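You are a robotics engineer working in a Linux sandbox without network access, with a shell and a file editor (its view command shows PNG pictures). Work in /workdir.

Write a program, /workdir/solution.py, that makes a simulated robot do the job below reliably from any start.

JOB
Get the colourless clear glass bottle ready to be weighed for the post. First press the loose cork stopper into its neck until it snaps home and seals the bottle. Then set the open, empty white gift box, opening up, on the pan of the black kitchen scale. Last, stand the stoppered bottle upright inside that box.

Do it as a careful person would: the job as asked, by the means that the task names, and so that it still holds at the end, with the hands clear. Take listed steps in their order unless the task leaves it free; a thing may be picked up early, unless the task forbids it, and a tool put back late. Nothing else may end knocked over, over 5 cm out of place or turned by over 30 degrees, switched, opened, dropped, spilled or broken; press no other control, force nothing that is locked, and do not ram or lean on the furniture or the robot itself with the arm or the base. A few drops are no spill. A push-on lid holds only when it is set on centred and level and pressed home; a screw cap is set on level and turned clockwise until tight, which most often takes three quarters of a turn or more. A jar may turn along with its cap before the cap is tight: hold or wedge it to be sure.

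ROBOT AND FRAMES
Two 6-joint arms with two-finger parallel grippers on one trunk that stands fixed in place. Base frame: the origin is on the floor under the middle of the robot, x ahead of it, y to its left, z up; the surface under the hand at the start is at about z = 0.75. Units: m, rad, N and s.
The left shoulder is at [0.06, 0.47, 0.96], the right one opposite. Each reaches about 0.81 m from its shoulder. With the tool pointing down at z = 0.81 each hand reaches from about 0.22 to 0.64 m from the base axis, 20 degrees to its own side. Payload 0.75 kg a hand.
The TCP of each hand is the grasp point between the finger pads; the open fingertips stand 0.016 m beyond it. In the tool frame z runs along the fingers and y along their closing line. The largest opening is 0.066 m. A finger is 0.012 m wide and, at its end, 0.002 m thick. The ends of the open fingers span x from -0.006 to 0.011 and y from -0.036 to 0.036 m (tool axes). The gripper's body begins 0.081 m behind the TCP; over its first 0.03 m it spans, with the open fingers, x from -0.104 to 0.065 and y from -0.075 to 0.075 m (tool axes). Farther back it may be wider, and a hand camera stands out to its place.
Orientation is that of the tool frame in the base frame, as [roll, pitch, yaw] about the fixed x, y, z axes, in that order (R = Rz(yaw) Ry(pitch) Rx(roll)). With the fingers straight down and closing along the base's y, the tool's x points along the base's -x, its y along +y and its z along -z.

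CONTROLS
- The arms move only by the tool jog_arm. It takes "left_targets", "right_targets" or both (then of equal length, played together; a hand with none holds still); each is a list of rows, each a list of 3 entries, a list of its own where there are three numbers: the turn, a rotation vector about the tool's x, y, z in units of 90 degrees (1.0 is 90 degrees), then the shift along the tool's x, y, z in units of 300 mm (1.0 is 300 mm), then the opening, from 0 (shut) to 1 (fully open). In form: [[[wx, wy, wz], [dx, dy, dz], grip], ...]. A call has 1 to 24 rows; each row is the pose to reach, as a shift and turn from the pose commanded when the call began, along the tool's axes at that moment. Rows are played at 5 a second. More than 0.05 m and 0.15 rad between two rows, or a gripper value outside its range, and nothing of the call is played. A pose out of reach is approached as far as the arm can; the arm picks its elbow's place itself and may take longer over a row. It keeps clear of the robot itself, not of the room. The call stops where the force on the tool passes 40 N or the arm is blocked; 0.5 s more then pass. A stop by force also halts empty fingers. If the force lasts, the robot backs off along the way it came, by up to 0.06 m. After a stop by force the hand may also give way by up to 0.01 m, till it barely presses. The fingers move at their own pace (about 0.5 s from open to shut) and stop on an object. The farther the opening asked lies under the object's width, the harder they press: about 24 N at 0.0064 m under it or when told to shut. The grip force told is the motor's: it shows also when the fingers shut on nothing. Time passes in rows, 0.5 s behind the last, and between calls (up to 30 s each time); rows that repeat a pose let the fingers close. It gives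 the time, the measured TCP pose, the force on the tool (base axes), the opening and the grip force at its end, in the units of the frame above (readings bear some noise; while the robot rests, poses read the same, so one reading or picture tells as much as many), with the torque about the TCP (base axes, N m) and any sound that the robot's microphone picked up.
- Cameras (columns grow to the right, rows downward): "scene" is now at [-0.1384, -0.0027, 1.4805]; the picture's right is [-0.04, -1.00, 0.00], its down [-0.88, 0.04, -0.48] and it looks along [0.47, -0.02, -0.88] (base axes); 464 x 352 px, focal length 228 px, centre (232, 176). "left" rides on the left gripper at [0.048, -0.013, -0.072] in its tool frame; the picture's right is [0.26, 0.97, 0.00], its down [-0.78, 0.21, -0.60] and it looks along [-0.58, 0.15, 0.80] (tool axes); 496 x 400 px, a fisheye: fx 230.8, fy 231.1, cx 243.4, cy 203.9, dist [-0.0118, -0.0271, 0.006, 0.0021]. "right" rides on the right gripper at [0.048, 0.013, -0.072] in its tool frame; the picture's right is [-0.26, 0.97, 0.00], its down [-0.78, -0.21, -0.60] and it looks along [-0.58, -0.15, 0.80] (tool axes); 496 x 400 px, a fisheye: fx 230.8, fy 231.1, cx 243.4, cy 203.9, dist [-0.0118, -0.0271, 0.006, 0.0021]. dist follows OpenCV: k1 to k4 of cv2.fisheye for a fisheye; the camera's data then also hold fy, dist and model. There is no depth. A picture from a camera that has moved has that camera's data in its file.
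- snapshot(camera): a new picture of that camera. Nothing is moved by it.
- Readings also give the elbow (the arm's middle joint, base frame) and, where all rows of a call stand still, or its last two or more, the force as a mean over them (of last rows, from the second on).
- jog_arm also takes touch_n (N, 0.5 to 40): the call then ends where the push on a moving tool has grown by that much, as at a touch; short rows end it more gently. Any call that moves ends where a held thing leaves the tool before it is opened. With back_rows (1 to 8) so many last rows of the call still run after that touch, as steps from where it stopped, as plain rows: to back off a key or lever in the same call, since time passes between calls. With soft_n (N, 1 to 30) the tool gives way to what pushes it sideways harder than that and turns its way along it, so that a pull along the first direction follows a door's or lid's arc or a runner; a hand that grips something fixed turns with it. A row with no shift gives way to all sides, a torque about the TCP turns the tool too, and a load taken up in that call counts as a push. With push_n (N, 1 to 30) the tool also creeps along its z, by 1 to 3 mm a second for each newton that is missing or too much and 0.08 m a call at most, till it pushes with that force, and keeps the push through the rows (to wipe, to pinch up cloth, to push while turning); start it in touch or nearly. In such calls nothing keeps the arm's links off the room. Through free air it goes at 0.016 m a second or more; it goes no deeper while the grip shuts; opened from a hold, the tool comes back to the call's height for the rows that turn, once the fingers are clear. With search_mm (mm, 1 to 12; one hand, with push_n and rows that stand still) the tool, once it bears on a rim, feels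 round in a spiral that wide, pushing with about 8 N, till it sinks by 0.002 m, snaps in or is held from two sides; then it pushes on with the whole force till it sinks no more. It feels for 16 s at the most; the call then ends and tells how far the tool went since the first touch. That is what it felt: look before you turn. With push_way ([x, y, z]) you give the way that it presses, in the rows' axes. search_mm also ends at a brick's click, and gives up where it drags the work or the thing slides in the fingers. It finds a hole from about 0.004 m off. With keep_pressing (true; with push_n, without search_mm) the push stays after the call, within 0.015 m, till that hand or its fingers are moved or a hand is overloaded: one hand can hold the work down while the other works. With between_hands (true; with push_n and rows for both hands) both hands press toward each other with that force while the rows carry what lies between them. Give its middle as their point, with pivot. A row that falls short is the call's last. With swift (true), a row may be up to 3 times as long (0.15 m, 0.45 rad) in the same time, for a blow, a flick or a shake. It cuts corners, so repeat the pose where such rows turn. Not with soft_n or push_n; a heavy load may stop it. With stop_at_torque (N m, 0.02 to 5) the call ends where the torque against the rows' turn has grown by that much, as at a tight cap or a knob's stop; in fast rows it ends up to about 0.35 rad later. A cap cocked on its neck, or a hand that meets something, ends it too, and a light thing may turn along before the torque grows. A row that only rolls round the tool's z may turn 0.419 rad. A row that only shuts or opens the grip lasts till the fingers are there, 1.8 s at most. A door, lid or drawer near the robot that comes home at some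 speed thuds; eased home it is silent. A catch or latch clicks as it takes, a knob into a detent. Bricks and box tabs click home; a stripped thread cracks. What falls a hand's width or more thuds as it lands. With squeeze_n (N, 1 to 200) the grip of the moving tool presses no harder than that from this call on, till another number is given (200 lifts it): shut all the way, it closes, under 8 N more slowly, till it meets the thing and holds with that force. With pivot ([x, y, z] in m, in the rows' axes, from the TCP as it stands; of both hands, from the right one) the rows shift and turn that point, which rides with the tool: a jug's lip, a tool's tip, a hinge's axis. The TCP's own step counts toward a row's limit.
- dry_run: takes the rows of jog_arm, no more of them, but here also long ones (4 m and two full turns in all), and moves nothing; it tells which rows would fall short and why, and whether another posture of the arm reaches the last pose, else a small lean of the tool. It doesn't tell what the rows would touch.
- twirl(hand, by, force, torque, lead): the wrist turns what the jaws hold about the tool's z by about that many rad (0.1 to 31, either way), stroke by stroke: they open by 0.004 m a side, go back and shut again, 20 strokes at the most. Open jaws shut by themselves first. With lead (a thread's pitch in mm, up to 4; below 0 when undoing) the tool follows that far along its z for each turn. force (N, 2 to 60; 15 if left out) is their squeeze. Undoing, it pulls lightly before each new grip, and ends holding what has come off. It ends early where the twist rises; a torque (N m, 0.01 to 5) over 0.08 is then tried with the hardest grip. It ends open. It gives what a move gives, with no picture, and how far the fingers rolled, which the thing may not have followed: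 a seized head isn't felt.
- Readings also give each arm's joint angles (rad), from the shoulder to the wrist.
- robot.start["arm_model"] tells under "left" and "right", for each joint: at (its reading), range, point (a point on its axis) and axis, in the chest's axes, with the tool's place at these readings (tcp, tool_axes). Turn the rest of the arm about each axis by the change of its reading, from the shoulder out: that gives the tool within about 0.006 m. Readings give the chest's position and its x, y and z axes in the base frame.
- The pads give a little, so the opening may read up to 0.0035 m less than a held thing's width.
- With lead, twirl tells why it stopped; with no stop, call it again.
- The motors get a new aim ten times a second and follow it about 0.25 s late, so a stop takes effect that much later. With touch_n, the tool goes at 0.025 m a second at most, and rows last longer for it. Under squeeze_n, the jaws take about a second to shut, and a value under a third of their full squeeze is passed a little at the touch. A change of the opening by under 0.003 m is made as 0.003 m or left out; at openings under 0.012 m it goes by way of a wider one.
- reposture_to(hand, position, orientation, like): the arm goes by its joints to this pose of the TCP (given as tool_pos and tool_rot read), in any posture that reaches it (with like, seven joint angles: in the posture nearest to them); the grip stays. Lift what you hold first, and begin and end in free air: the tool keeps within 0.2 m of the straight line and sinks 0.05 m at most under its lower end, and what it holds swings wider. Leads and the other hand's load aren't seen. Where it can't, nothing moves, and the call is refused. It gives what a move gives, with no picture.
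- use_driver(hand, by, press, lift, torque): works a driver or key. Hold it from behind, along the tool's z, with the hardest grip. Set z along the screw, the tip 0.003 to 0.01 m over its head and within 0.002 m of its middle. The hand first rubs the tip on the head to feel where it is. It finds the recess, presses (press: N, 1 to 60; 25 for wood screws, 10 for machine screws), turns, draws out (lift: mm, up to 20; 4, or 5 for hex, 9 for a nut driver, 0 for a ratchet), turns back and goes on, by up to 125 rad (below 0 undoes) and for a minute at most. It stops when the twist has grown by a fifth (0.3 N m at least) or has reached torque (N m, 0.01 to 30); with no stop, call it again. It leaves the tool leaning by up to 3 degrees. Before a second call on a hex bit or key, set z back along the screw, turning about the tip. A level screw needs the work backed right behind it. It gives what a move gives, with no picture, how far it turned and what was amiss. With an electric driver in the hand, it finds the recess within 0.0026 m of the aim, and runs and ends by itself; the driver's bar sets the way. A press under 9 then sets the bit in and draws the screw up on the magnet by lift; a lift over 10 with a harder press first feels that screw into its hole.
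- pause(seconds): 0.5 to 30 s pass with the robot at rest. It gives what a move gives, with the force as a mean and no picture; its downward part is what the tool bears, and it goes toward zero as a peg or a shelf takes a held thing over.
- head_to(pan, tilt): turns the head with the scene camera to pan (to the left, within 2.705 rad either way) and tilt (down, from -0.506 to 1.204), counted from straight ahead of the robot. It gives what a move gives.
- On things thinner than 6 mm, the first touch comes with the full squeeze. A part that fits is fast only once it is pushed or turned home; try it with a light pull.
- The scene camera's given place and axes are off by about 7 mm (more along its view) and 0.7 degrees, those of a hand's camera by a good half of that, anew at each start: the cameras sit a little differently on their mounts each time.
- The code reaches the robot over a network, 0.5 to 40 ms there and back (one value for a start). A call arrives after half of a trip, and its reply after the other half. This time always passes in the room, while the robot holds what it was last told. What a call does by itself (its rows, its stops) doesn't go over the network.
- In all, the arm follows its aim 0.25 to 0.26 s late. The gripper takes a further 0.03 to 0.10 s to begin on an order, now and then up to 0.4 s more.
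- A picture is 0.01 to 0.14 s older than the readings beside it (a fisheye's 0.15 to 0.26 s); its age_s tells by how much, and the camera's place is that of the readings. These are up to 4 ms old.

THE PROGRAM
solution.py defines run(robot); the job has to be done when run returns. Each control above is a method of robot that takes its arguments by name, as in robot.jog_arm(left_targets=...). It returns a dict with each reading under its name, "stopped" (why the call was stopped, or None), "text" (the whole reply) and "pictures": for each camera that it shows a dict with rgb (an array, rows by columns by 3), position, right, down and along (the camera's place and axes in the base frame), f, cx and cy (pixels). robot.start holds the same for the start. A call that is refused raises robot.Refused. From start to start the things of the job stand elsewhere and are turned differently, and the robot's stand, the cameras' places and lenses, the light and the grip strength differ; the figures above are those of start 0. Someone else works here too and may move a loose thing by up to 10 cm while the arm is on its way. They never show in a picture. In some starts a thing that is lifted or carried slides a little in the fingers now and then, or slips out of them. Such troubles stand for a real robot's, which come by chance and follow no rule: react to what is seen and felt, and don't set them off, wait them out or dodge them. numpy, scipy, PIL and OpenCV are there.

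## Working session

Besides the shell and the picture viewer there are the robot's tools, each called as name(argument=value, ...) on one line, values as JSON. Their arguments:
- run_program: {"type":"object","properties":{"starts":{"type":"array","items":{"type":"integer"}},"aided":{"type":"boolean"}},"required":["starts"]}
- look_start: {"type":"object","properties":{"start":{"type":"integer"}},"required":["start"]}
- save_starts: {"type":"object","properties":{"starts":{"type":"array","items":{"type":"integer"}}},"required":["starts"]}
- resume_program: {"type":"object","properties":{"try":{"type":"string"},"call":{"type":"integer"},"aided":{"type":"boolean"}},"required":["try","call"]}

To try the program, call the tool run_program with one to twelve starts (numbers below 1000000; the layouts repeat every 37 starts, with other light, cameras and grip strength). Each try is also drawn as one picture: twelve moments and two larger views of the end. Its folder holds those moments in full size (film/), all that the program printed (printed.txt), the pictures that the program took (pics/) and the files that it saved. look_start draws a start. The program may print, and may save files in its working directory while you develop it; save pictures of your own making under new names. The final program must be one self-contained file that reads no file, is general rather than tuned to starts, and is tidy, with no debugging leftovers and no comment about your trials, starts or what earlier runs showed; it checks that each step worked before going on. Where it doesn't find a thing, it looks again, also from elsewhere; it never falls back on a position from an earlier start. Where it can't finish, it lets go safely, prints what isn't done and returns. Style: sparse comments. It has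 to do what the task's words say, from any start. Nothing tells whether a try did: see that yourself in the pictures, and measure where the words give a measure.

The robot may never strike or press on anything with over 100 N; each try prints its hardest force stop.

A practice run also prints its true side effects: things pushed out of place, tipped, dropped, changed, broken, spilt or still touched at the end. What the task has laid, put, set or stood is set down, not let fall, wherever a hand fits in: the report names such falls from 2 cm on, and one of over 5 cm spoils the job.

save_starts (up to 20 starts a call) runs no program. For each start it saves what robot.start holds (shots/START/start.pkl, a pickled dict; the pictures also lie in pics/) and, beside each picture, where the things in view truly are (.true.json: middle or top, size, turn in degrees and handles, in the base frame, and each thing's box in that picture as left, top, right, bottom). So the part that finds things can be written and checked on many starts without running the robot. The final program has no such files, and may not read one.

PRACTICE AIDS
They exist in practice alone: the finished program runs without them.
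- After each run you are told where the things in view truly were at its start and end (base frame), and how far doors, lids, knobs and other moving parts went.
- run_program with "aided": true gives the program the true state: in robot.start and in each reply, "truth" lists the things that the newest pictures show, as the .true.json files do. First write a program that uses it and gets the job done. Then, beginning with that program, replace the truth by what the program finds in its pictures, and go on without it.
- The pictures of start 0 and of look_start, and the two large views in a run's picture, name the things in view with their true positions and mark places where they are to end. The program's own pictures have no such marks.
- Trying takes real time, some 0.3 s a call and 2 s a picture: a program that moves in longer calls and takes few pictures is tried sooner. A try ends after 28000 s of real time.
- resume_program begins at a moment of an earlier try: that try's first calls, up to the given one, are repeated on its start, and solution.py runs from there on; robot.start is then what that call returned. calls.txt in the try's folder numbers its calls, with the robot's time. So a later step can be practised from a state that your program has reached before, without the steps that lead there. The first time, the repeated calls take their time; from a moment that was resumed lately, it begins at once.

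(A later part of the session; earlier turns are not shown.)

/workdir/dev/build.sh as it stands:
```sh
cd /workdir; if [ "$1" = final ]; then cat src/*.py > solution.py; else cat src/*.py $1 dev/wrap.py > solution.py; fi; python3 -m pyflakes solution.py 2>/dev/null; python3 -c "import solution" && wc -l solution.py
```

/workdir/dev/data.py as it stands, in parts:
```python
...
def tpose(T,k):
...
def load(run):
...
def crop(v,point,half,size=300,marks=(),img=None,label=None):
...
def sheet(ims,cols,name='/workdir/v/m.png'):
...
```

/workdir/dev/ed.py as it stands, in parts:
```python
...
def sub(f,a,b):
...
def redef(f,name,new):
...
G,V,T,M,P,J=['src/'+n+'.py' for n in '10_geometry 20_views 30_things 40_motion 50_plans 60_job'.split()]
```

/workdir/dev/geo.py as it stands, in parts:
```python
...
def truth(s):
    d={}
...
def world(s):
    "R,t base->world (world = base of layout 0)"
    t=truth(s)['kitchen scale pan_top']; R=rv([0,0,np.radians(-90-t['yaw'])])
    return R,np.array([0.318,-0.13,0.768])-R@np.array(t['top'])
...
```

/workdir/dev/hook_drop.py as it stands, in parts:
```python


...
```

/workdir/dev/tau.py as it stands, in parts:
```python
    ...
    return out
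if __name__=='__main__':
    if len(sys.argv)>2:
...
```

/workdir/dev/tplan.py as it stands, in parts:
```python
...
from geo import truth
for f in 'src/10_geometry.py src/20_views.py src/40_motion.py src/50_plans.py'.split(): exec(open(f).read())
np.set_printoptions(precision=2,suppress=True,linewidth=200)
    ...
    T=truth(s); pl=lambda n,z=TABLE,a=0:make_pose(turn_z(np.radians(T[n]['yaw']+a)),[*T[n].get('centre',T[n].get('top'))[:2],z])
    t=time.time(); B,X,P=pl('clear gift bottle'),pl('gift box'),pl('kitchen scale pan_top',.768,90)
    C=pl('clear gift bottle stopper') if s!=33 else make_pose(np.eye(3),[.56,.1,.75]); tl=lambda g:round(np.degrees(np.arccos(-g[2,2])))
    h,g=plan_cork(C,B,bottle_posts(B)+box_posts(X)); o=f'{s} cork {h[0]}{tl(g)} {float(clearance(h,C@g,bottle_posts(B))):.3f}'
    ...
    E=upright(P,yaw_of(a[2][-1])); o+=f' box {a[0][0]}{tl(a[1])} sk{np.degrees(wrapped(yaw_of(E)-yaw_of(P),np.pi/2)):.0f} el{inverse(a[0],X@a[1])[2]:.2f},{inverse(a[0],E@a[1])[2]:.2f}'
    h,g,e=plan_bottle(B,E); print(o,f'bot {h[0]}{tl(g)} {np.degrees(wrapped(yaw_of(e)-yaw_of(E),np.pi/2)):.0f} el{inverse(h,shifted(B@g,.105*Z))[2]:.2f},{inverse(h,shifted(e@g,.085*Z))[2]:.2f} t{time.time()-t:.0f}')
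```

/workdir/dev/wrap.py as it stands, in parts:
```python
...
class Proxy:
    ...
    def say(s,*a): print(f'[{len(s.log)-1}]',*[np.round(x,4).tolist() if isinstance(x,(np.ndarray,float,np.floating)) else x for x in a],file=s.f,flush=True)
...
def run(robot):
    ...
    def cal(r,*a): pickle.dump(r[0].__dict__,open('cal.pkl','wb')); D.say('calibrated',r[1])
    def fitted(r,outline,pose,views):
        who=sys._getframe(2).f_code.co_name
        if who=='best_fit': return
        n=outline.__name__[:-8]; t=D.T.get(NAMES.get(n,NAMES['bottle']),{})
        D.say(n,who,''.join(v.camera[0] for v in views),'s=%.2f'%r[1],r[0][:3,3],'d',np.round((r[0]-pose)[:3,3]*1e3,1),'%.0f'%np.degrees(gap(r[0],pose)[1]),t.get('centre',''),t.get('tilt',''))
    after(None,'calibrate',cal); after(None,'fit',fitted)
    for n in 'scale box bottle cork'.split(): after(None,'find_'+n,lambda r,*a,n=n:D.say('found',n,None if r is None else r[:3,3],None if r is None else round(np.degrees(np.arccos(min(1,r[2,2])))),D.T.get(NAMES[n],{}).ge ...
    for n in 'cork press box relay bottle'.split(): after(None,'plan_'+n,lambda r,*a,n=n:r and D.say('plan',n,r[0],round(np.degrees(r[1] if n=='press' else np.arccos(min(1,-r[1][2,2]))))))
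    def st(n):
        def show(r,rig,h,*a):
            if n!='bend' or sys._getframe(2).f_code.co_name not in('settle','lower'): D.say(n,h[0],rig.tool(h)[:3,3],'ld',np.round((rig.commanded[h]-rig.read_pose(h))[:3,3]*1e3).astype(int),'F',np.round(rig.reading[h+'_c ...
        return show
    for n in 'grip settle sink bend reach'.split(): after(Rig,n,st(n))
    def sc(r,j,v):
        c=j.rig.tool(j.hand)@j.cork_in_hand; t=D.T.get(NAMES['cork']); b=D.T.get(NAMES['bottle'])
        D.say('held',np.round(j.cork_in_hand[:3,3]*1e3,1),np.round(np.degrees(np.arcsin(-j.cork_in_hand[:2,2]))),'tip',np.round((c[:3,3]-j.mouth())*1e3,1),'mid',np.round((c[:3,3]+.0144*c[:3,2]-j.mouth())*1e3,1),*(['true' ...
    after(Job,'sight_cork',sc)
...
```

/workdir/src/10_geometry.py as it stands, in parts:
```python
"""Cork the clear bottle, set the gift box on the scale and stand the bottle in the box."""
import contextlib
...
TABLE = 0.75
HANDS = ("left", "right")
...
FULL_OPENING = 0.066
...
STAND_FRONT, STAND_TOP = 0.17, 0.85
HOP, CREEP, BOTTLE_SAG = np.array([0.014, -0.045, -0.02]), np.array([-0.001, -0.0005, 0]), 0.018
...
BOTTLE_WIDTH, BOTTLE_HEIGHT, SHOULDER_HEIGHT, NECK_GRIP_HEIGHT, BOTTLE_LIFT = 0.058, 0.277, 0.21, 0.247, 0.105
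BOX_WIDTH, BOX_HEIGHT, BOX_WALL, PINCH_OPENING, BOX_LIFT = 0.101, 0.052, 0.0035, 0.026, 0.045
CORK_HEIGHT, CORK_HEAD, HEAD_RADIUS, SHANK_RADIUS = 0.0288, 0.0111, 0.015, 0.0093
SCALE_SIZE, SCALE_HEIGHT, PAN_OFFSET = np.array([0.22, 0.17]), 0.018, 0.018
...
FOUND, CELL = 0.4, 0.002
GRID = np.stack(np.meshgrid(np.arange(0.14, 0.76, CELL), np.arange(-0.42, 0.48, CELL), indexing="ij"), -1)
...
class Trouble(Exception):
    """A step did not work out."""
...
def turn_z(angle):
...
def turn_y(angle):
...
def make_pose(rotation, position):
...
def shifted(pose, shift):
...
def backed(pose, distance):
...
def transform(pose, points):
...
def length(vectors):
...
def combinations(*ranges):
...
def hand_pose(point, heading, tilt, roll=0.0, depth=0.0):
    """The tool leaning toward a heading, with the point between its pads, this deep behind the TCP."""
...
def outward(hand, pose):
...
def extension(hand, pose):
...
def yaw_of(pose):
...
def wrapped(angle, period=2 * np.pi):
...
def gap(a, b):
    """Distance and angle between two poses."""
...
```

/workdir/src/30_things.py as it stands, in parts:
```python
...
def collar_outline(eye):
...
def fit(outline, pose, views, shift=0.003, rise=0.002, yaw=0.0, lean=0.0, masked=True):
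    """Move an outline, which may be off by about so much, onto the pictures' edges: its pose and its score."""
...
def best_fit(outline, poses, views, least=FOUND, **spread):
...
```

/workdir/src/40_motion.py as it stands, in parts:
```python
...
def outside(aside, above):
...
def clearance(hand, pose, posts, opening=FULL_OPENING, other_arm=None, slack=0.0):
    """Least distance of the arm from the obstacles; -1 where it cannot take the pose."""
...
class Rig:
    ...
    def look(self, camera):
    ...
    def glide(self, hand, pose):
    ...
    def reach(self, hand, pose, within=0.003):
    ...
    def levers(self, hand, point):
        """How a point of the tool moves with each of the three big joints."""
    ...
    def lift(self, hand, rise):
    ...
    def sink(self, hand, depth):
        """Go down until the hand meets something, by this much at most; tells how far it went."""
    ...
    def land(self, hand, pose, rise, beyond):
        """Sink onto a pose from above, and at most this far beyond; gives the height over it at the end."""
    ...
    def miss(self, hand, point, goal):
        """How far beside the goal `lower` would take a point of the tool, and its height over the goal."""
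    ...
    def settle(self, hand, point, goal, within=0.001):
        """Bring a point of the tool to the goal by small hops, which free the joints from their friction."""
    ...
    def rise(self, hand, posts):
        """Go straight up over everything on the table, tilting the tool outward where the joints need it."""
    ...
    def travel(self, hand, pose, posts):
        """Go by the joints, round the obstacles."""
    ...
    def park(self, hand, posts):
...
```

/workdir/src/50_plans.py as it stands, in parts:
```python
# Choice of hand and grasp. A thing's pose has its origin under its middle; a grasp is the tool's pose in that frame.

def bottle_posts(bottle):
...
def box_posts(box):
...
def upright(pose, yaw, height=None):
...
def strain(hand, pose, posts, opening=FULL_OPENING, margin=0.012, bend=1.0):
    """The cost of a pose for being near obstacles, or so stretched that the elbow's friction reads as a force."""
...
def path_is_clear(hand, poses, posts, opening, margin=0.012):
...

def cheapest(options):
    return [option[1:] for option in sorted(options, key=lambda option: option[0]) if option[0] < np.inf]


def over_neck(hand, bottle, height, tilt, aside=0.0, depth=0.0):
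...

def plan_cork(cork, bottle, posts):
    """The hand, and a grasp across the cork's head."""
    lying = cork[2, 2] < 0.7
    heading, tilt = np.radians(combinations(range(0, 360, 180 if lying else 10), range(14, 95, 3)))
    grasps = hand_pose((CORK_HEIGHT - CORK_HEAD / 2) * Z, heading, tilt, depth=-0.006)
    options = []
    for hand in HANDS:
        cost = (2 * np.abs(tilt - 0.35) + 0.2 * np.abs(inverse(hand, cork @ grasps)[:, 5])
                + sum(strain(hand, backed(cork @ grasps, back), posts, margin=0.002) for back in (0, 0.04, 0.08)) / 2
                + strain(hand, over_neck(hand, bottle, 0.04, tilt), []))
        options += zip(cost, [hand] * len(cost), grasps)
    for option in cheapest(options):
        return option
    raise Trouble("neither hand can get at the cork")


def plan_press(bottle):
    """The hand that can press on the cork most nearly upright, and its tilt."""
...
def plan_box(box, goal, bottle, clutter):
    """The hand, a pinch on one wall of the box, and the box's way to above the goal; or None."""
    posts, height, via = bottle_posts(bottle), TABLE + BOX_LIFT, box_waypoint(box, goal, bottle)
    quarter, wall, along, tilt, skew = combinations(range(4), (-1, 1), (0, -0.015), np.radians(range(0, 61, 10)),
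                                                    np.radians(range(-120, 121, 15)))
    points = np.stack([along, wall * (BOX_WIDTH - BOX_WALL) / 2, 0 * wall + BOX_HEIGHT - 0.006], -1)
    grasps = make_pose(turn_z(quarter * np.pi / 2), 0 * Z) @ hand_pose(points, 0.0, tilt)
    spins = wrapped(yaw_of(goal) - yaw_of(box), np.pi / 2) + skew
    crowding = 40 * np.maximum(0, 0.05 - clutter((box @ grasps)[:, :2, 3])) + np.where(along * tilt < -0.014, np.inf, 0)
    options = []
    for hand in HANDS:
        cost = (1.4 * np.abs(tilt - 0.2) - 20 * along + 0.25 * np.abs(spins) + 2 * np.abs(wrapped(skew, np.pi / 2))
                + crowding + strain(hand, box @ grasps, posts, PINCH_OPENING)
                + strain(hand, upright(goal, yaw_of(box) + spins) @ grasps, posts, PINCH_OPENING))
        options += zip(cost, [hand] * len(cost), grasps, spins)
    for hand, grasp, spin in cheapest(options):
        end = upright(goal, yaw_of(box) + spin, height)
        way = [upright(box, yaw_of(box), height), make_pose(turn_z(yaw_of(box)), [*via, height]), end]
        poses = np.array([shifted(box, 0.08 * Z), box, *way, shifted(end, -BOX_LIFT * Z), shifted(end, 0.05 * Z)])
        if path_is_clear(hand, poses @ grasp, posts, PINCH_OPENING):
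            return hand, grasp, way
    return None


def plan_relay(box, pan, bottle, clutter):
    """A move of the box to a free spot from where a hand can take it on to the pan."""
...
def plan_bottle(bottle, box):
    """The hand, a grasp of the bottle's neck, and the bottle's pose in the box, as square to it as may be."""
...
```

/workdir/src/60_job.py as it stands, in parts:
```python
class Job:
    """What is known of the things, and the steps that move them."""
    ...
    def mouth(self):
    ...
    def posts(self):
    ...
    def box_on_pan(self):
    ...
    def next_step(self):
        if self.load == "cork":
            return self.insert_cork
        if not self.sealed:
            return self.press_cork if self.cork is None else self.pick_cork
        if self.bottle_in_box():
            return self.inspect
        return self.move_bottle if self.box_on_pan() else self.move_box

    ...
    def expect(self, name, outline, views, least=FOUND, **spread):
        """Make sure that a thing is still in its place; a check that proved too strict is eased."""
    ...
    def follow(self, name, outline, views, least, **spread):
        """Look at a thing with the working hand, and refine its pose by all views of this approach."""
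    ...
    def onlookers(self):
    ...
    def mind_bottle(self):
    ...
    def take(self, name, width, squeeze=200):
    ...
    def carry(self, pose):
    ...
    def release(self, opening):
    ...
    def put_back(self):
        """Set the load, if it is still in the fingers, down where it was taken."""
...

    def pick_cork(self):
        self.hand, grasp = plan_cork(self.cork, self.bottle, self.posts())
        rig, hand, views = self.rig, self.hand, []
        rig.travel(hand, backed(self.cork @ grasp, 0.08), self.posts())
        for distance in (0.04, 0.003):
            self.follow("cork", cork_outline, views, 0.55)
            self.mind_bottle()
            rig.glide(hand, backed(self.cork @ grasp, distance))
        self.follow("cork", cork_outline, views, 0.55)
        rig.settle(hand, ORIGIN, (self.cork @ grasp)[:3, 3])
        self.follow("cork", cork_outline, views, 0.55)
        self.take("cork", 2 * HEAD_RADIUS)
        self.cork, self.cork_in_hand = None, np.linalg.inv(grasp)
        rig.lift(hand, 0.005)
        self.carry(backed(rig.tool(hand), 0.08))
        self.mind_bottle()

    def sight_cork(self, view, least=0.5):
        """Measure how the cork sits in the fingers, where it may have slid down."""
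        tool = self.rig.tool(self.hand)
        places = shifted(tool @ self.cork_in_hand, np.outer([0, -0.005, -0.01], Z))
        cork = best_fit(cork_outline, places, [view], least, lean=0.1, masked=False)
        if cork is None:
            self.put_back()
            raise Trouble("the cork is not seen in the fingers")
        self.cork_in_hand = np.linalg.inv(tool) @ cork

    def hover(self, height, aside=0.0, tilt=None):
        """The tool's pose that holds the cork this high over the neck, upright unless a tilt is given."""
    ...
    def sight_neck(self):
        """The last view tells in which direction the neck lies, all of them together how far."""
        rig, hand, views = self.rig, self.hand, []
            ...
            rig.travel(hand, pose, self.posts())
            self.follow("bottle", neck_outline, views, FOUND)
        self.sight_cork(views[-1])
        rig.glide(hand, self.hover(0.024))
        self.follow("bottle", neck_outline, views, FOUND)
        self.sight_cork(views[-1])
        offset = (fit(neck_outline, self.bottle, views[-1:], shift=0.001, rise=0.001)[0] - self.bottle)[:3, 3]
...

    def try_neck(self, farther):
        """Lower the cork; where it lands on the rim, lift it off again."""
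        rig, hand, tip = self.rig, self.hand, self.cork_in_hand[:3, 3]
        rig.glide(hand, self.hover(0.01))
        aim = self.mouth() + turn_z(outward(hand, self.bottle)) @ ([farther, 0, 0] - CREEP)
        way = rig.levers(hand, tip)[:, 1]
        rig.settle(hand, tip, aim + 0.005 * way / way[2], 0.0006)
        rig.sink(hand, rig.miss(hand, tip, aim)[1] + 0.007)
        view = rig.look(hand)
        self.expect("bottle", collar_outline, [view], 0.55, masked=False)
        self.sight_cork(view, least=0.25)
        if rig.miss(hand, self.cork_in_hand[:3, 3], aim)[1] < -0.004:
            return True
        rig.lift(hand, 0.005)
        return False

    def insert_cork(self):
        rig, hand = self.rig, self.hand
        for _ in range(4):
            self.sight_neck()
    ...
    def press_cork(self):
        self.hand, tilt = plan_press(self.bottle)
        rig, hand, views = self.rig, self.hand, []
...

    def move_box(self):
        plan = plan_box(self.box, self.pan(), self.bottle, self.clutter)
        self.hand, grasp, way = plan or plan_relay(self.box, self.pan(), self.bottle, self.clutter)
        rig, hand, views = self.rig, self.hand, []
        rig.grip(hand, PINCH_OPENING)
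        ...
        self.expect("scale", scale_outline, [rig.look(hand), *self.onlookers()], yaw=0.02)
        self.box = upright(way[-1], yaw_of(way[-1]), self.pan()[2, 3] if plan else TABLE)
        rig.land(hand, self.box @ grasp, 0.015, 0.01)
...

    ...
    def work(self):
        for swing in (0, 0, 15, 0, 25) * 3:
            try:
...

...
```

```bash
cd /workdir && python3 dev/sum.py 013 | cut -c1-400; grep -h "found cork" runs/013_*/dev.txt | uniq -f1 | head -12 | cut -c1-100; sed -n '/slipped out/,$p' runs/013_start14/dev.txt | head -64 | cut -c1-150
```

```text
013_start14 cork:l20 [77] TROUBLE the cork slipped out cork:l59 miss [189] TROUBLE the bottle is not where it was miss [278] TROUBLE the bottle is not where it was [281] >> ['heard: crash'] None [328] TROUBLE the bottle was not found [375] TROUBLE the bottle was not found [424] TROUBLE the bottle was not found [471] TROUBLE the bottle was not found [518] TROUBLE the bottle was not found [567] TROU
     min cork 0.89 bottle2 0.93 neck 0.60 collar 0.49
013_start25 cork:l35 [79] TROUBLE the cork slipped out cork:l59 miss IN press:l0 snap-21 box:l50 bottle:l70
     min cork 0.90 bottle2 0.58 neck 0.57 collar 0.61 corked 0.59 box 1.20 box3 0.73 scale3 0.97 box2 1.00 boxed3 0.69
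013_start5 cork:l20 [77] TROUBLE the cork slipped out cork:l20 IN press:l0 snap-17 box:l40 bottle:r40
     min cork 0.91 bottle2 0.52 neck 0.75 collar 1.01 corked 0.66 box 1.33 box3 0.75 scale3 0.96 box2 1.05 boxed3 0.64
013_start6 cork:l41 [80] TROUBLE the cork slipped out [132] TROUBLE neither hand can get at the cork [180] TROUBLE neither hand can get at the cork [230] TROUBLE neither hand can get at the cork [278] TROUBLE neither hand can get at the cork [328] TROUBLE neither hand can get at the cork [376] TROUBLE neither hand can get at the cork [424] TROUBLE neither hand can get at the cork [474] TROUBLE nei
     min cork 0.89 bottle2 0.61
[51] found cork [0.3146, 0.2213, 0.7503] 0 [0.32, 0.22, 0.764]
[129] found cork [0.3322, 0.2182, 0.7602] 73 [0.35, 0.209, 0.763]
[51] found cork [0.3198, 0.2203, 0.7487] 0 [0.32, 0.22, 0.764]
[131] found cork [0.3293, 0.2406, 0.7587] 73 [0.343, 0.238, 0.763]
[51] found cork [0.3229, 0.2184, 0.7511] 0 [0.32, 0.22, 0.764]
[129] found cork [0.326, 0.214, 0.7506] 0 [0.323, 0.215, 0.765]
[51] found cork [0.3163, 0.1727, 0.7498] 0 [0.32, 0.17, 0.764]
[132] found cork [0.2951, 0.1505, 0.7588] 73 [0.307, 0.138, 0.763]
[180] found cork [0.2948, 0.1509, 0.7588] 73 [0.307, 0.138, 0.763]
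[230] found cork [0.2951, 0.1505, 0.7584] 72 [0.307, 0.138, 0.763]
[278] found cork [0.2948, 0.1515, 0.7586] 75 [0.307, 0.138, 0.763]
[328] found cork [0.295, 0.1507, 0.7587] 73 [0.307, 0.138, 0.763]
[77] TROUBLE the cork slipped out
[77] == withdraw 116
[77] == put_back 116
[79] grip l [0.34, 0.2229, 0.8566] ld [0, 0, -1] F [-6, 5, 0] 0.0259 
[81] grip l [0.3416, 0.2225, 1.1158] ld [1, -1, -2] F [-12, 9, -9] 0.0659 
[82] == look_around 127
[129] found box [0.4717, 0.0931, 0.7503] 2 [0.476, 0.092, 0.776]
[129] found scale [0.3448, -0.0793, 0.7478] 0 [0.35, -0.08, 0.759]
[129] found bottle [0.2658, 0.0979, 0.7503] 0 [0.271, 0.096, 0.888]
[129] found cork [0.3322, 0.2182, 0.7602] 73 [0.35, 0.209, 0.763]
[129] == pick_cork 0
[129] plan cork left 59
[132] cork expect l s=1.12 [0.3315, 0.2199, 0.7593] d [-0.8, 1.6, -0.9] 0 [0.35, 0.209, 0.763] 72
[132] cork follow l s=1.14 [0.3315, 0.2198, 0.7587] d [-0.0, -0.0, -0.6] 0 [0.35, 0.209, 0.763] 72
[134] bottle expect sr s=0.97 [0.2691, 0.0967, 0.7484] d [3.3, -1.2, -1.9] 0 [0.271, 0.096, 0.888] 0
[137] cork expect l s=1.05 [0.3314, 0.2199, 0.7592] d [-0.1, 0.1, 0.5] 0 [0.35, 0.209, 0.763] 72
[137] cork follow ll s=1.09 [0.3314, 0.2199, 0.7599] d [0.0, -0.0, 0.7] 0 [0.35, 0.209, 0.763] 72
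[139] bottle expect sr s=1.01 [0.2692, 0.0967, 0.7483] d [3.4, -1.2, -2.0] 0 [0.271, 0.096, 0.888] 0
[142] cork expect l s=0.90 [0.3313, 0.2201, 0.7601] d [-0.2, 0.2, 0.2] 0 [0.35, 0.209, 0.763] 72
[142] cork follow lll s=1.01 [0.3314, 0.2199, 0.7595] d [0.2, -0.1, -0.6] 0 [0.35, 0.209, 0.763] 72
[144] settle l [0.3537, 0.206, 0.7706] ld [-4, 3, -5] F [2, -1, 5] 0.0659 
[146] cork expect l s=0.89 [0.3313, 0.2203, 0.7597] d [-0.1, 0.3, 0.2] 0 [0.35, 0.209, 0.763] 72
[146] cork follow llll s=0.97 [0.3314, 0.22, 0.7596] d [0.1, -0.3, -0.1] 0 [0.35, 0.209, 0.763] 72
[147] grip l [0.3527, 0.206, 0.7701] ld [-3, 3, -4] F [-2, 2, 6] 0.0281 
[152] reach l [0.3697, 0.1983, 0.8484] ld [5, -1, 16] F [0, 0, -9] 0.0281 
[155] bottle expect sr s=0.93 [0.2687, 0.0974, 0.7483] d [2.9, -0.5, -2.0] 0 [0.271, 0.096, 0.888] 0
[155] == insert_cork 0
[158] neck expect l s=0.88 [0.267, 0.0975, 0.7496] d [1.2, -0.4, -0.7] 0 [0.271, 0.096, 0.888] 0
[158] neck follow l s=0.88 [0.267, 0.0971, 0.7492] d [-0.1, -0.4, -0.4] 0 [0.271, 0.096, 0.888] 0
[161] neck expect l s=0.94 [0.2669, 0.0983, 0.7487] d [-0.1, 1.2, -0.5] 0 [0.271, 0.096, 0.888] 0
[161] neck follow ll s=0.76 [0.2665, 0.098, 0.7494] d [-0.4, -0.3, 0.7] 0 [0.271, 0.096, 0.888] 0
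[164] neck expect l s=0.72 [0.2669, 0.0987, 0.75] d [0.4, 0.7, 0.6] 0 [0.271, 0.096, 0.888] 0
[164] neck follow lll s=0.71 [0.2668, 0.0979, 0.7494] d [-0.2, -0.8, -0.6] 0 [0.271, 0.096, 0.888] 0
[164] held [21.7, 0.4, 16.3] [58.0, 1.0] tip [-1.7, 0.3, 48.0] mid [-2.0, 0.4, 62.4] true [-2.0, -1.0, 63.0] 2
[167] neck expect l s=0.61 [0.2671, 0.0981, 0.7495] d [0.4, 0.2, 0.1] 0 [0.271, 0.096, 0.888] 0
[167] neck follow llll s=0.67 [0.267, 0.098, 0.7494] d [-0.2, -0.2, -0.2] 0 [0.271, 0.096, 0.888] 0
[167] held [21.7, 0.4, 16.2] [57.0, 1.0] tip [-0.9, 0.3, 24.1] mid [-1.0, 0.4, 38.5] true [0.0, -1.0, 39.0] 1
[167] neck sight_neck l s=0.61 [0.2668, 0.0985, 0.7497] d [-0.2, 0.6, 0.3] 0 [0.271, 0.096, 0.888] 0
[170] settle l [0.2668, 0.1001, 1.0594] ld [0, -1, -6] F [2, 0, 6] 0.0281 
[174] sink l [0.268, 0.0977, 1.0545] ld [0, 0, -12] F [-1, 6, 8] 0.0281 0.0049
[176] collar expect l s=0.60 [0.2663, 0.0983, 0.7512] d [-0.8, 0.2, 1.8] 0 [0.271, 0.095, 0.889] 0
[176] held [21.7, 0.3, 16.6] [58.0, 1.0] tip [1.3, -2.1, 0.7] mid [1.5, -2.6, 15.1] true [2.0, -2.0, 15.0] 1
[178] TRY False
[182] settle l [0.2661, 0.1015, 1.0594] ld [-1, -1, -5] F [1, 2, 3] 0.0281 
[187] sink l [0.2663, 0.0989, 1.0461] ld [1, -1, -4] F [0, 4, 0] 0.0281 0.0133
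[189] collar expect l s=0.49 [0.2689, 0.0957, 0.7503] d [1.7, -2.4, 0.9] 0 [0.271, 0.095, 0.889] 0
[189] TROUBLE the bottle is not where it was
[189] == withdraw 0
[191] == look_around 279
[238] found box [0.4717, 0.0935, 0.7505] 2 [0.476, 0.092, 0.776]
[238] found scale [0.3446, -0.0794, 0.7478] 0 [0.35, -0.08, 0.759]
[238] found bottle [0.2624, 0.1036, 0.7503] 0 [0.267, 0.102, 0.889]
[238] == insert_cork 0
[241] neck expect l s=0.84 [0.2634, 0.1033, 0.7498] d [1.0, -0.3, -0.6] 0 [0.267, 0.102, 0.889] 0
[241] neck follow l s=0.83 [0.2634, 0.103, 0.7495] d [-0.1, -0.3, -0.3] 0 [0.267, 0.102, 0.889] 0
[244] neck expect l s=0.91 [0.2636, 0.1041, 0.7485] d [0.3, 1.0, -1.0] 0 [0.267, 0.102, 0.889] 0
[244] neck follow ll s=0.73 [0.263, 0.1036, 0.7495] d [-0.6, -0.5, 1.0] 0 [0.267, 0.102, 0.889] 0
[247] neck expect l s=0.72 [0.2633, 0.1043, 0.7501] d [0.2, 0.7, 0.6] 0 [0.267, 0.102, 0.889] 0
[247] neck follow lll s=0.71 [0.2633, 0.1036, 0.7494] d [0.1, -0.8, -0.7] 0 [0.267, 0.102, 0.889] 0
[247] held [21.9, 0.1, 16.6] [57.0, 1.0] tip [-2.3, -0.6, 47.1] mid [-2.4, -0.4, 61.5] true [-1.0, -2.0, 61.0] 1
[250] neck expect l s=0.60 [0.2635, 0.1038, 0.7491] d [0.2, 0.3, -0.3] 0 [0.267, 0.102, 0.889] 0
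[250] neck follow llll s=0.66 [0.2633, 0.1037, 0.7494] d [-0.2, -0.1, 0.3] 0 [0.267, 0.102, 0.889] 0
[250] held [21.8, 0.2, 16.4] [57.0, 1.0] tip [0.0, 0.4, 25.1] mid [-0.0, 0.4, 39.5] true [1.0, -1.0, 39.0] 0
[250] neck sight_neck l s=0.60 [0.2632, 0.1042, 0.7494] d [-0.1, 0.4, 0.0] 0 [0.267, 0.102, 0.889] 0
```

```bash
cd /workdir
python3 dev/tr.py 013_start14 left 274 281 cork bottle; cat > dev/t1.py <<'E'
exec(open('dev/data.py').read())
ims=[]
for r,ns in (('013_start14',(164,167,176,189)),('012_start0',(84,87,102,173))):
    V=load(r); B=tpose(V[14].T,'bottle')
    for v in V:
        if v.n in ns:
            B,s=fit(neck_outline if v.n<=ns[1] else collar_outline,B,[v],masked=False); eye=(np.linalg.inv(B)@v.pose)[:3,3]
            ims.append(crop(v,B[:3,3]+.277*Z,55,300,[(transform(B,collar_outline(eye)[0,::3]),(0,255,0))],label=f'{v.n} {s:.2f} el {np.degrees(np.arctan2(eye[2]-.277,length(eye[:2]))):.0f}'))
sheet(ims,4)
E
python3 dev/t1.py
```

```text
274 1 [ 264.1  101.7 1047.9] 0.0281 ([269, 97, 1035], 3) ([268, 100, 889], 1)
275 1 [ 263.6  100.8 1046.6] 0.0281 ([269, 97, 1034], 2) ([268, 99, 889], 1)
276 1 [ 264.2  101.1 1045.8] 0.0281 ([269, 97, 1033], 2) ([268, 99, 889], 1)
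279 3 [ 264.1  101.4 1093.2] 0.0281 ([269, 97, 1080], 2) ([267, 100, 937], 1)
280 10 [ 400.4  357.2 1127.6] 0.0281 ([405, 357, 1115], 7) ([398, 386, 899], 2)
281 0 [ 400.3  357.9 1129.7] 0.0281 ([405, 357, 1117], 7) ([7784, -9245, -59878], 28) heard: crash
```

View /workdir/v/m.png

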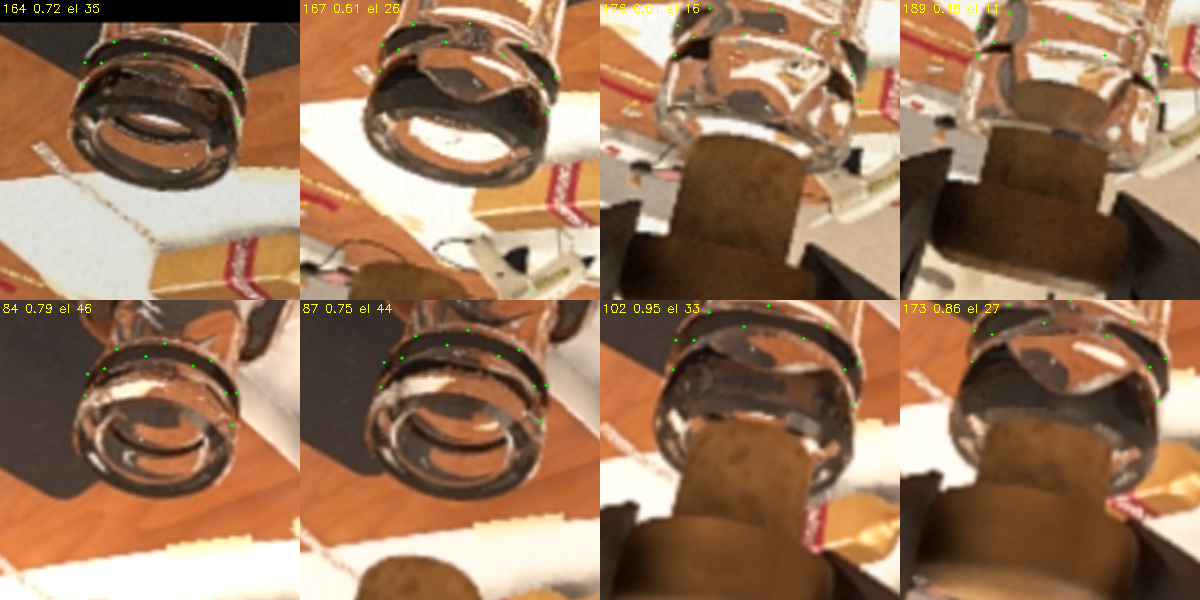

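```bash
cd /workdir
python3 - <<'E'
exec(open('dev/ed.py').read())
redef(J,'sight_cork','''
    def sight_cork(self, view):
        """Measure how the cork sits in the fingers, where it may have slid down; tells whether it is seen."""
        tool = self.rig.tool(self.hand)
        places = shifted(tool @ self.cork_in_hand, np.outer([0, -0.005, -0.01], Z))
        cork = best_fit(cork_outline, places, [view], lean=0.1, masked=False)
        if cork is not None:
            self.cork_in_hand = np.linalg.inv(tool) @ cork
        return cork is not None
''')
sub(J,'''        self.follow("bottle", neck_outline, views, FOUND)
        self.sight_cork(views[-1])
        offset''','''        self.follow("bottle", neck_outline, views, FOUND)
        if not self.sight_cork(views[-1]):
            self.put_back()
            raise Trouble("the cork is not seen in the fingers")
        offset''')
redef(J,'try_neck','''
    def try_neck(self, farther):
        """Lower the cork; where it lands on the rim, lift it off again. Once in, it would lift the bottle along."""
        rig, hand, tip = self.rig, self.hand, self.cork_in_hand[:3, 3]
        rig.glide(hand, self.hover(0.01))
        aim = self.mouth() + turn_z(outward(hand, self.bottle)) @ ([farther, 0, 0] - CREEP)
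        way = rig.levers(hand, tip)[:, 1]
        rig.settle(hand, tip, aim + 0.005 * way / way[2], 0.0006)
        with contextlib.suppress(Trouble):
            rig.sink(hand, rig.miss(hand, tip, aim)[1] + 0.007)
        view = rig.look(hand)
        if fit(collar_outline, self.bottle, [view], masked=False)[1] < 0.55:
            self.mind_bottle()
        self.sight_cork(view)
        if rig.miss(hand, self.cork_in_hand[:3, 3], aim)[1] < -0.003:
            return True
        rig.lift(hand, 0.005)
        return False
''')
E
cat > dev/mc.py <<'E'
import sys,time,collections; sys.path.insert(0,'dev')
from geo import truth
for f in 'src/10_geometry.py src/20_views.py src/40_motion.py src/50_plans.py'.split(): exec(open(f).read())
np.set_printoptions(precision=2,suppress=True,linewidth=200)
clutter=lambda p:np.minimum(1.0,0.6-p[:,0])
def corners(P,size): return transform(P,np.c_[combinations(np.linspace(-.5,.5,9),np.linspace(-.5,.5,9)).T*size,np.zeros(81)])[:,:2]
def scene(s,kind,rng):
    T=truth(s); pl=lambda n,z=TABLE,a=0:make_pose(turn_z(np.radians(T[n]['yaw']+a)),[*T[n].get('centre',T[n].get('top'))[:2],z])
    while True:
        D=dict(bottle=pl('clear gift bottle'),box=pl('gift box'),pan=pl('kitchen scale pan_top',.768,90),cork=pl('clear gift bottle stopper'))
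        k=kind.replace('lying','cork'); D[k]=shifted(D[k],turn_z(rng.uniform(0,7))[:,0]*(rng.uniform(.01,.04) if kind=='lying' else rng.uniform(.04,.1)))
        S={n:corners(shifted(P,-.018*P[:3,0]*(n=='pan')),dict(bottle=.058,box=.101,pan=SCALE_SIZE,cork=.026)[n]) for n,P in D.items()}
        if min(length(S[k][:,None]-S[n]).min() for n in S if n!=k)>.015 and S[k][:,0].min()>.18 and S[k][:,0].max()<.6: break
    if kind=='lying': D['cork']=upright(D['cork'],rng.uniform(0,7))@make_pose(turn_y(1.26),[-.017,0,.0085])
    return D
if __name__=='__main__':
  for kind in 'cork lying bottle box pan'.split():
    rng=np.random.default_rng(1); bad=[]
    for s in [s for s in range(37) if s!=33]*2:
        D=scene(s,kind,rng); B,X,P,C=D.values()
        try:
            plan_cork(C,B,bottle_posts(B)+box_posts(X)); plan_press(B)
            if kind in('cork','lying'): continue
            a=plan_box(X,P,B,clutter)
            if not a:
                a=plan_relay(X,P,B,clutter); a=plan_box(upright(a[2][-1],yaw_of(a[2][-1]),TABLE),P,B,clutter)
            plan_bottle(B,upright(P,yaw_of(a[2][-1])))
        except Trouble as e: bad.append(str(e)[17:32])
    print(kind,collections.Counter(bad),flush=True)
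E
OMP_NUM_THREADS=1 timeout 560 python3 dev/mc.py
```

```text
cork Counter()
lying Counter({'get at the cork': 27})
bottle Counter({'bring the box t': 4})
box Counter({'bring the box t': 2, 'get at the cork': 1})
pan Counter({'bring the box t': 1})
```

```bash
cd /workdir && cat > dev/mc2.py <<'E'
from mc import *
rng=np.random.default_rng(1); R=collections.Counter(); TT=[]
def ok(f,*a):
    try: return f(*a)
    except Trouble: return None
for s in [s for s in range(37) if s!=33]*4:
    B,X,P,C=scene(s,'lying',rng).values(); posts=bottle_posts(B)+box_posts(X)
    a=ok(plan_cork,C,B,posts)
    if a: TT.append(round(np.degrees(np.arccos(-a[1][2,2])))); continue
    heading, tilt = np.radians(combinations((0,180), range(14, 140, 3))); g=C@hand_pose((CORK_HEIGHT - CORK_HEAD / 2) * Z, heading, tilt, depth=-0.006)
    anyg=[tilt[clearance(h,g,posts)>.002] for h in HANDS]; anyg=np.concatenate(anyg)
    R[('free ok' if ok(plan_cork,C,B,[]) else 'free bad', 'none' if not len(anyg) else '>95' if anyg.min()>1.65 else '<95')]+=1
print(R,np.percentile(TT,[10,50,75,90,100]))
for kind in 'bottle box pan'.split():
    rng=np.random.default_rng(1)
    for s in [s for s in range(37) if s!=33]*2:
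        B,X,P,C=scene(s,kind,rng).values()
        if not plan_box(X,P,B,clutter) and not ok(plan_relay,X,P,B,clutter): print(kind,s,'B',B[:2,3],'X',X[:2,3],'P',P[:2,3])
E
OMP_NUM_THREADS=1 timeout 560 python3 dev/mc2.py
```

```text
Counter({('free ok', '<95'): 21, ('free ok', 'none'): 16, ('free ok', '>95'): 11, ('free bad', '<95'): 9, ('free bad', 'none'): 7, ('free bad', '>95'): 1}) [26. 32. 53. 59. 62.]
bottle 19 B [0.39 0.06] X [0.53 0.16] P [ 0.42 -0.08]
bottle 26 B [0.4 0.1] X [0.54 0.19] P [ 0.42 -0.08]
bottle 18 B [0.39 0.01] X [0.47 0.08] P [ 0.37 -0.18]
bottle 26 B [0.39 0.12] X [0.54 0.19] P [ 0.42 -0.08]
box 26 B [0.35 0.07] X [0.48 0.15] P [ 0.42 -0.08]
box 36 B [0.44 0.07] X [0.55 0.04] P [ 0.42 -0.18]
pan 24 B [0.35 0.07] X [0.5  0.11] P [ 0.42 -0.07]
```

```bash
cd /workdir && python3 - <<'E'
exec(open('dev/ed.py').read())
redef(P,'cheapest','''
def cheapest(options):
    return (option[1:] for option in sorted(options, key=lambda option: option[0]) if option[0] < np.inf)
''')
sub(P,'''    for option in cheapest(options):
        return option
    raise Trouble("neither hand can get at the cork")
''','''    return next(cheapest(options), None)
''')
sub(P,'''    for option in cheapest(options):
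        return option
    raise Trouble("neither hand can press on the cork")
''','''    return next(cheapest(options), None)
''')
sub(P,"# Choice of hand and grasp. A thing's pose has its origin under its middle; a grasp is the tool's pose in that frame.","""# Choice of hand and grasp. A thing's pose has its origin under its middle; a grasp is the tool's pose in that frame.
# Where there is no plan, the answer is None.""")
sub(P,"and the box's way to above the goal; or None.","and the box's way to above the goal.")
redef(P,'plan_relay','''
def free_spots(clutter, pan, radius):
    """Poses on the table where a thing of this radius has room."""
    spots = GRID[::15, ::15].reshape(-1, 2)
    on_scale = np.abs((spots - pan[:2, 3]) @ pan[:2, :2] + [PAN_OFFSET, 0])
    room = np.min([clutter(spots), outside(*(on_scale - SCALE_SIZE / 2).T), spots[:, 0] - STAND_FRONT - 0.015], axis=0)
    return make_pose(np.eye(3), np.insert(spots[room > radius], 2, TABLE, axis=1))


def plan_relay(box, pan, bottle, clutter):
    """A move of the box to a free spot from where a hand can take it on to the pan."""
    hand = "left" if pan[1, 3] > box[1, 3] else "right"
    options = [(extension(hand, spot) + 0.5 * gap(spot, box)[0], upright(spot, outward(hand, spot)))
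               for spot in free_spots(clutter, pan, 0.072) if gap(spot, box)[0] < 0.25 and gap(spot, bottle)[0] > 0.125]
    for spot, in cheapest(options):
        plan = plan_box(box, spot, bottle, clutter)
        if plan and plan_box(upright(spot, yaw_of(plan[2][-1])), pan, bottle, clutter):
            return plan
    return None
''')
redef(P,'plan_bottle','''
def plan_bottle(bottle, goal, box):
    """The hand, a grasp of the bottle's neck, and the bottle's way to the goal, ending as square to it as may be."""
    def way(end):
        return [bottle, *(upright(place, yaw_of(place), TABLE + BOTTLE_LIFT) for place in (bottle, end)), end]

    tilt, aside, end_aside = np.radians(combinations(range(20, 90, 10), range(-45, 46, 15), range(-40, 41, 5)))
    options = []
    for hand in HANDS:
        heading = outward(hand, bottle) + aside - yaw_of(bottle)
        grasps = hand_pose(NECK_GRIP_HEIGHT * Z, heading, tilt, depth=0.004)
        ends = upright(goal, outward(hand, goal) + end_aside - heading)
        cost = (np.abs(tilt - 0.87) + 0.4 * (np.abs(aside) + np.abs(end_aside))
                + 2 * np.abs(wrapped(yaw_of(ends) - yaw_of(goal), np.pi / 2))
                + sum(strain(hand, place @ grasps, [], bend=1.3) for place in way(ends)) / 2)
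        options += zip(cost, [hand] * len(cost), grasps, ends)
    for hand, grasp, end in cheapest(options):
        poses = np.array(way(end)) @ grasp
        if path_is_clear(hand, [backed(poses[0], 0.08), *poses, backed(poses[-1], 0.08)], box_posts(box), FULL_OPENING):
            return hand, grasp, way(end)[1:]
    return None
''')
sub(J,'''    def pick_cork(self):
        self.hand, grasp = plan_cork(self.cork, self.bottle, self.posts())
''','''    def planned(self, name, planner):
        """The plan for the bottle's present place. Where there is none, the bottle is set aside to make room."""
        plan = planner(self.bottle)
        if plan:
            return plan
        spots = free_spots(self.clutter, self.pan(), 0.05)
        room = np.min([gap(spots, thing)[0] for thing in (self.box, self.cork) if thing is not None], axis=0)
        cost = np.where(room > 0.14, gap(spots, self.bottle)[0] - 2 * np.minimum(room, 0.2), np.inf)
        for spot, in itertools.islice(cheapest(zip(cost, spots)), 0, 60, 4):
            if plan_bottle(self.bottle, spot, self.box) and planner(spot):
                self.move_bottle(plan_bottle(self.bottle, spot, self.box))
                break
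        raise Trouble(f"neither hand could get at the {name}")

    def pick_cork(self):
        self.hand, grasp = self.planned("cork", lambda bottle: plan_cork(self.cork, bottle, self.box))
''')
sub(P,"def plan_cork(cork, bottle, posts):","def plan_cork(cork, bottle, box):")
sub(P,"    lying = cork[2, 2] < 0.7\n","    lying, posts = cork[2, 2] < 0.7, bottle_posts(bottle) + box_posts(box)\n")
sub(P,"range(14, 95, 3)","range(14, 75, 3)")
sub(J,"self.hand, tilt = plan_press(self.bottle)",'self.hand, tilt = self.planned("cork", plan_press)')
sub(J,'''        plan = plan_box(self.box, self.pan(), self.bottle, self.clutter)
        self.hand, grasp, way = plan or plan_relay(self.box, self.pan(), self.bottle, self.clutter)
''','''        pan = self.pan()
        self.hand, grasp, way = self.planned("box", lambda bottle: plan_box(self.box, pan, bottle, self.clutter)
                                             or plan_relay(self.box, pan, bottle, self.clutter))
''')
sub(J,"self.pan()[2, 3] if plan else TABLE)","pan[2, 3] if gap(way[-1], pan)[0] < 0.05 else TABLE)")
redef(J,'move_bottle','''
    def move_bottle(self, plan):
        self.hand, grasp, (*way, end) = plan
        rig, hand, views = self.rig, self.hand, []
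        outline = corked_outline if self.sealed else neck_outline
        rig.travel(hand, shifted(backed(self.bottle @ grasp, 0.07), 0.02 * Z), self.posts())
        for distance, within in ((0.04, 0.006), (0.0, 0.002)):
            self.follow("bottle", outline, views, 0.5)
            rig.reach(hand, backed(self.bottle @ grasp, distance), within)
        self.mind_bottle()
        self.take("bottle", 2 * HEAD_RADIUS)
        grasp = np.linalg.inv(self.bottle) @ rig.tool(hand)
        rig.lift(hand, 0.005)
        for pose in way:
            self.carry(pose @ grasp)
        self.expect("box", box_outline, self.onlookers(), 0.6, yaw=0.04)
        if rig.land(hand, shifted(end @ grasp, 0.05 * Z), 0.025, 0.01) > -0.007:
            raise Trouble("the bottle met something on its way down")
        rig.land(hand, end @ grasp, 0.018, 0.012)
        self.bottle = end
        self.release(FULL_OPENING)
        rig.glide(hand, backed(rig.tool(hand), 0.08))
        self.follow("bottle", outline, [], 0.5, shift=0.005)
        rig.park(hand, self.posts())

    def box_bottle(self):
        floor = shifted(self.box, BOX_WALL * Z)
        self.move_bottle(self.planned("bottle", lambda bottle: plan_bottle(bottle, floor, self.box)))
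''')
sub(J,"return self.move_bottle if self.box_on_pan()","return self.box_bottle if self.box_on_pan()")
sub(J,"(0, 0, 15, 0, 25) * 3","(0, 0, 15, 25) * 3")
for f in ('dev/tplan.py','dev/mc.py'):
    s=open(f).read().replace("plan_cork(C,B,bottle_posts(B)+box_posts(X))","plan_cork(C,B,X)").replace("h,g,e=plan_bottle(B,E);","h,g,(*_,e)=plan_bottle(B,E,E);"); open(f,'w').write(s)
sub('dev/wrap.py',"lambda r,*a,n=n:r and D.say('plan'","lambda r,*a,n=n:r and sys._getframe(2).f_code.co_name!='plan_relay' and D.say('plan'")
sub('dev/wrap.py',"lambda r,j,v:" if 0 else "    def sc(r,j,v):\n","    def sc(r,j,v):\n        if not r: D.say('>> cork unseen')\n")
E
cat > dev/mc3.py <<'E'
from mc import *
exec(open('src/60_job.py').read())
class J(Job):
    def __init__(s): pass
    def pan(s): return s.P
    def move_bottle(s,plan): s.moved=plan[2][-1]
for kind,n in (('lying',2),('bottle',2),('box',2)):
    rng=np.random.default_rng(1); R=collections.Counter(); tm=0
    for s in [s for s in range(37) if s!=33]*n:
        j=J(); j.bottle,j.box,j.P,j.cork=scene(s,kind,rng).values(); j.clutter=lambda p:np.minimum(length(p-j.bottle[:2,3])-.035,0.58-p[:,0]); j.moved=None; t=time.time()
        try:
            if kind=='lying': j.planned('cork',lambda b:plan_cork(j.cork,b,j.box))
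            else: j.cork=None; j.planned('box',lambda b:plan_box(j.box,j.P,b,j.clutter) or plan_relay(j.box,j.P,b,j.clutter))
            R['direct']+=1
        except Trouble: R['stuck' if j.moved is None else 'aside']+=1
        tm=max(tm,time.time()-t)
    print(kind,R,round(tm),flush=True)
E
sh dev/build.sh dev/hook_drop.py; OMP_NUM_THREADS=1 timeout 560 python3 dev/mc3.py
```

```text
1378 solution.py
lying Counter({'direct': 45, 'aside': 24, 'stuck': 3}) 0
bottle Counter({'direct': 71, 'aside': 1}) 4
box Counter({'direct': 71, 'aside': 1}) 1
```

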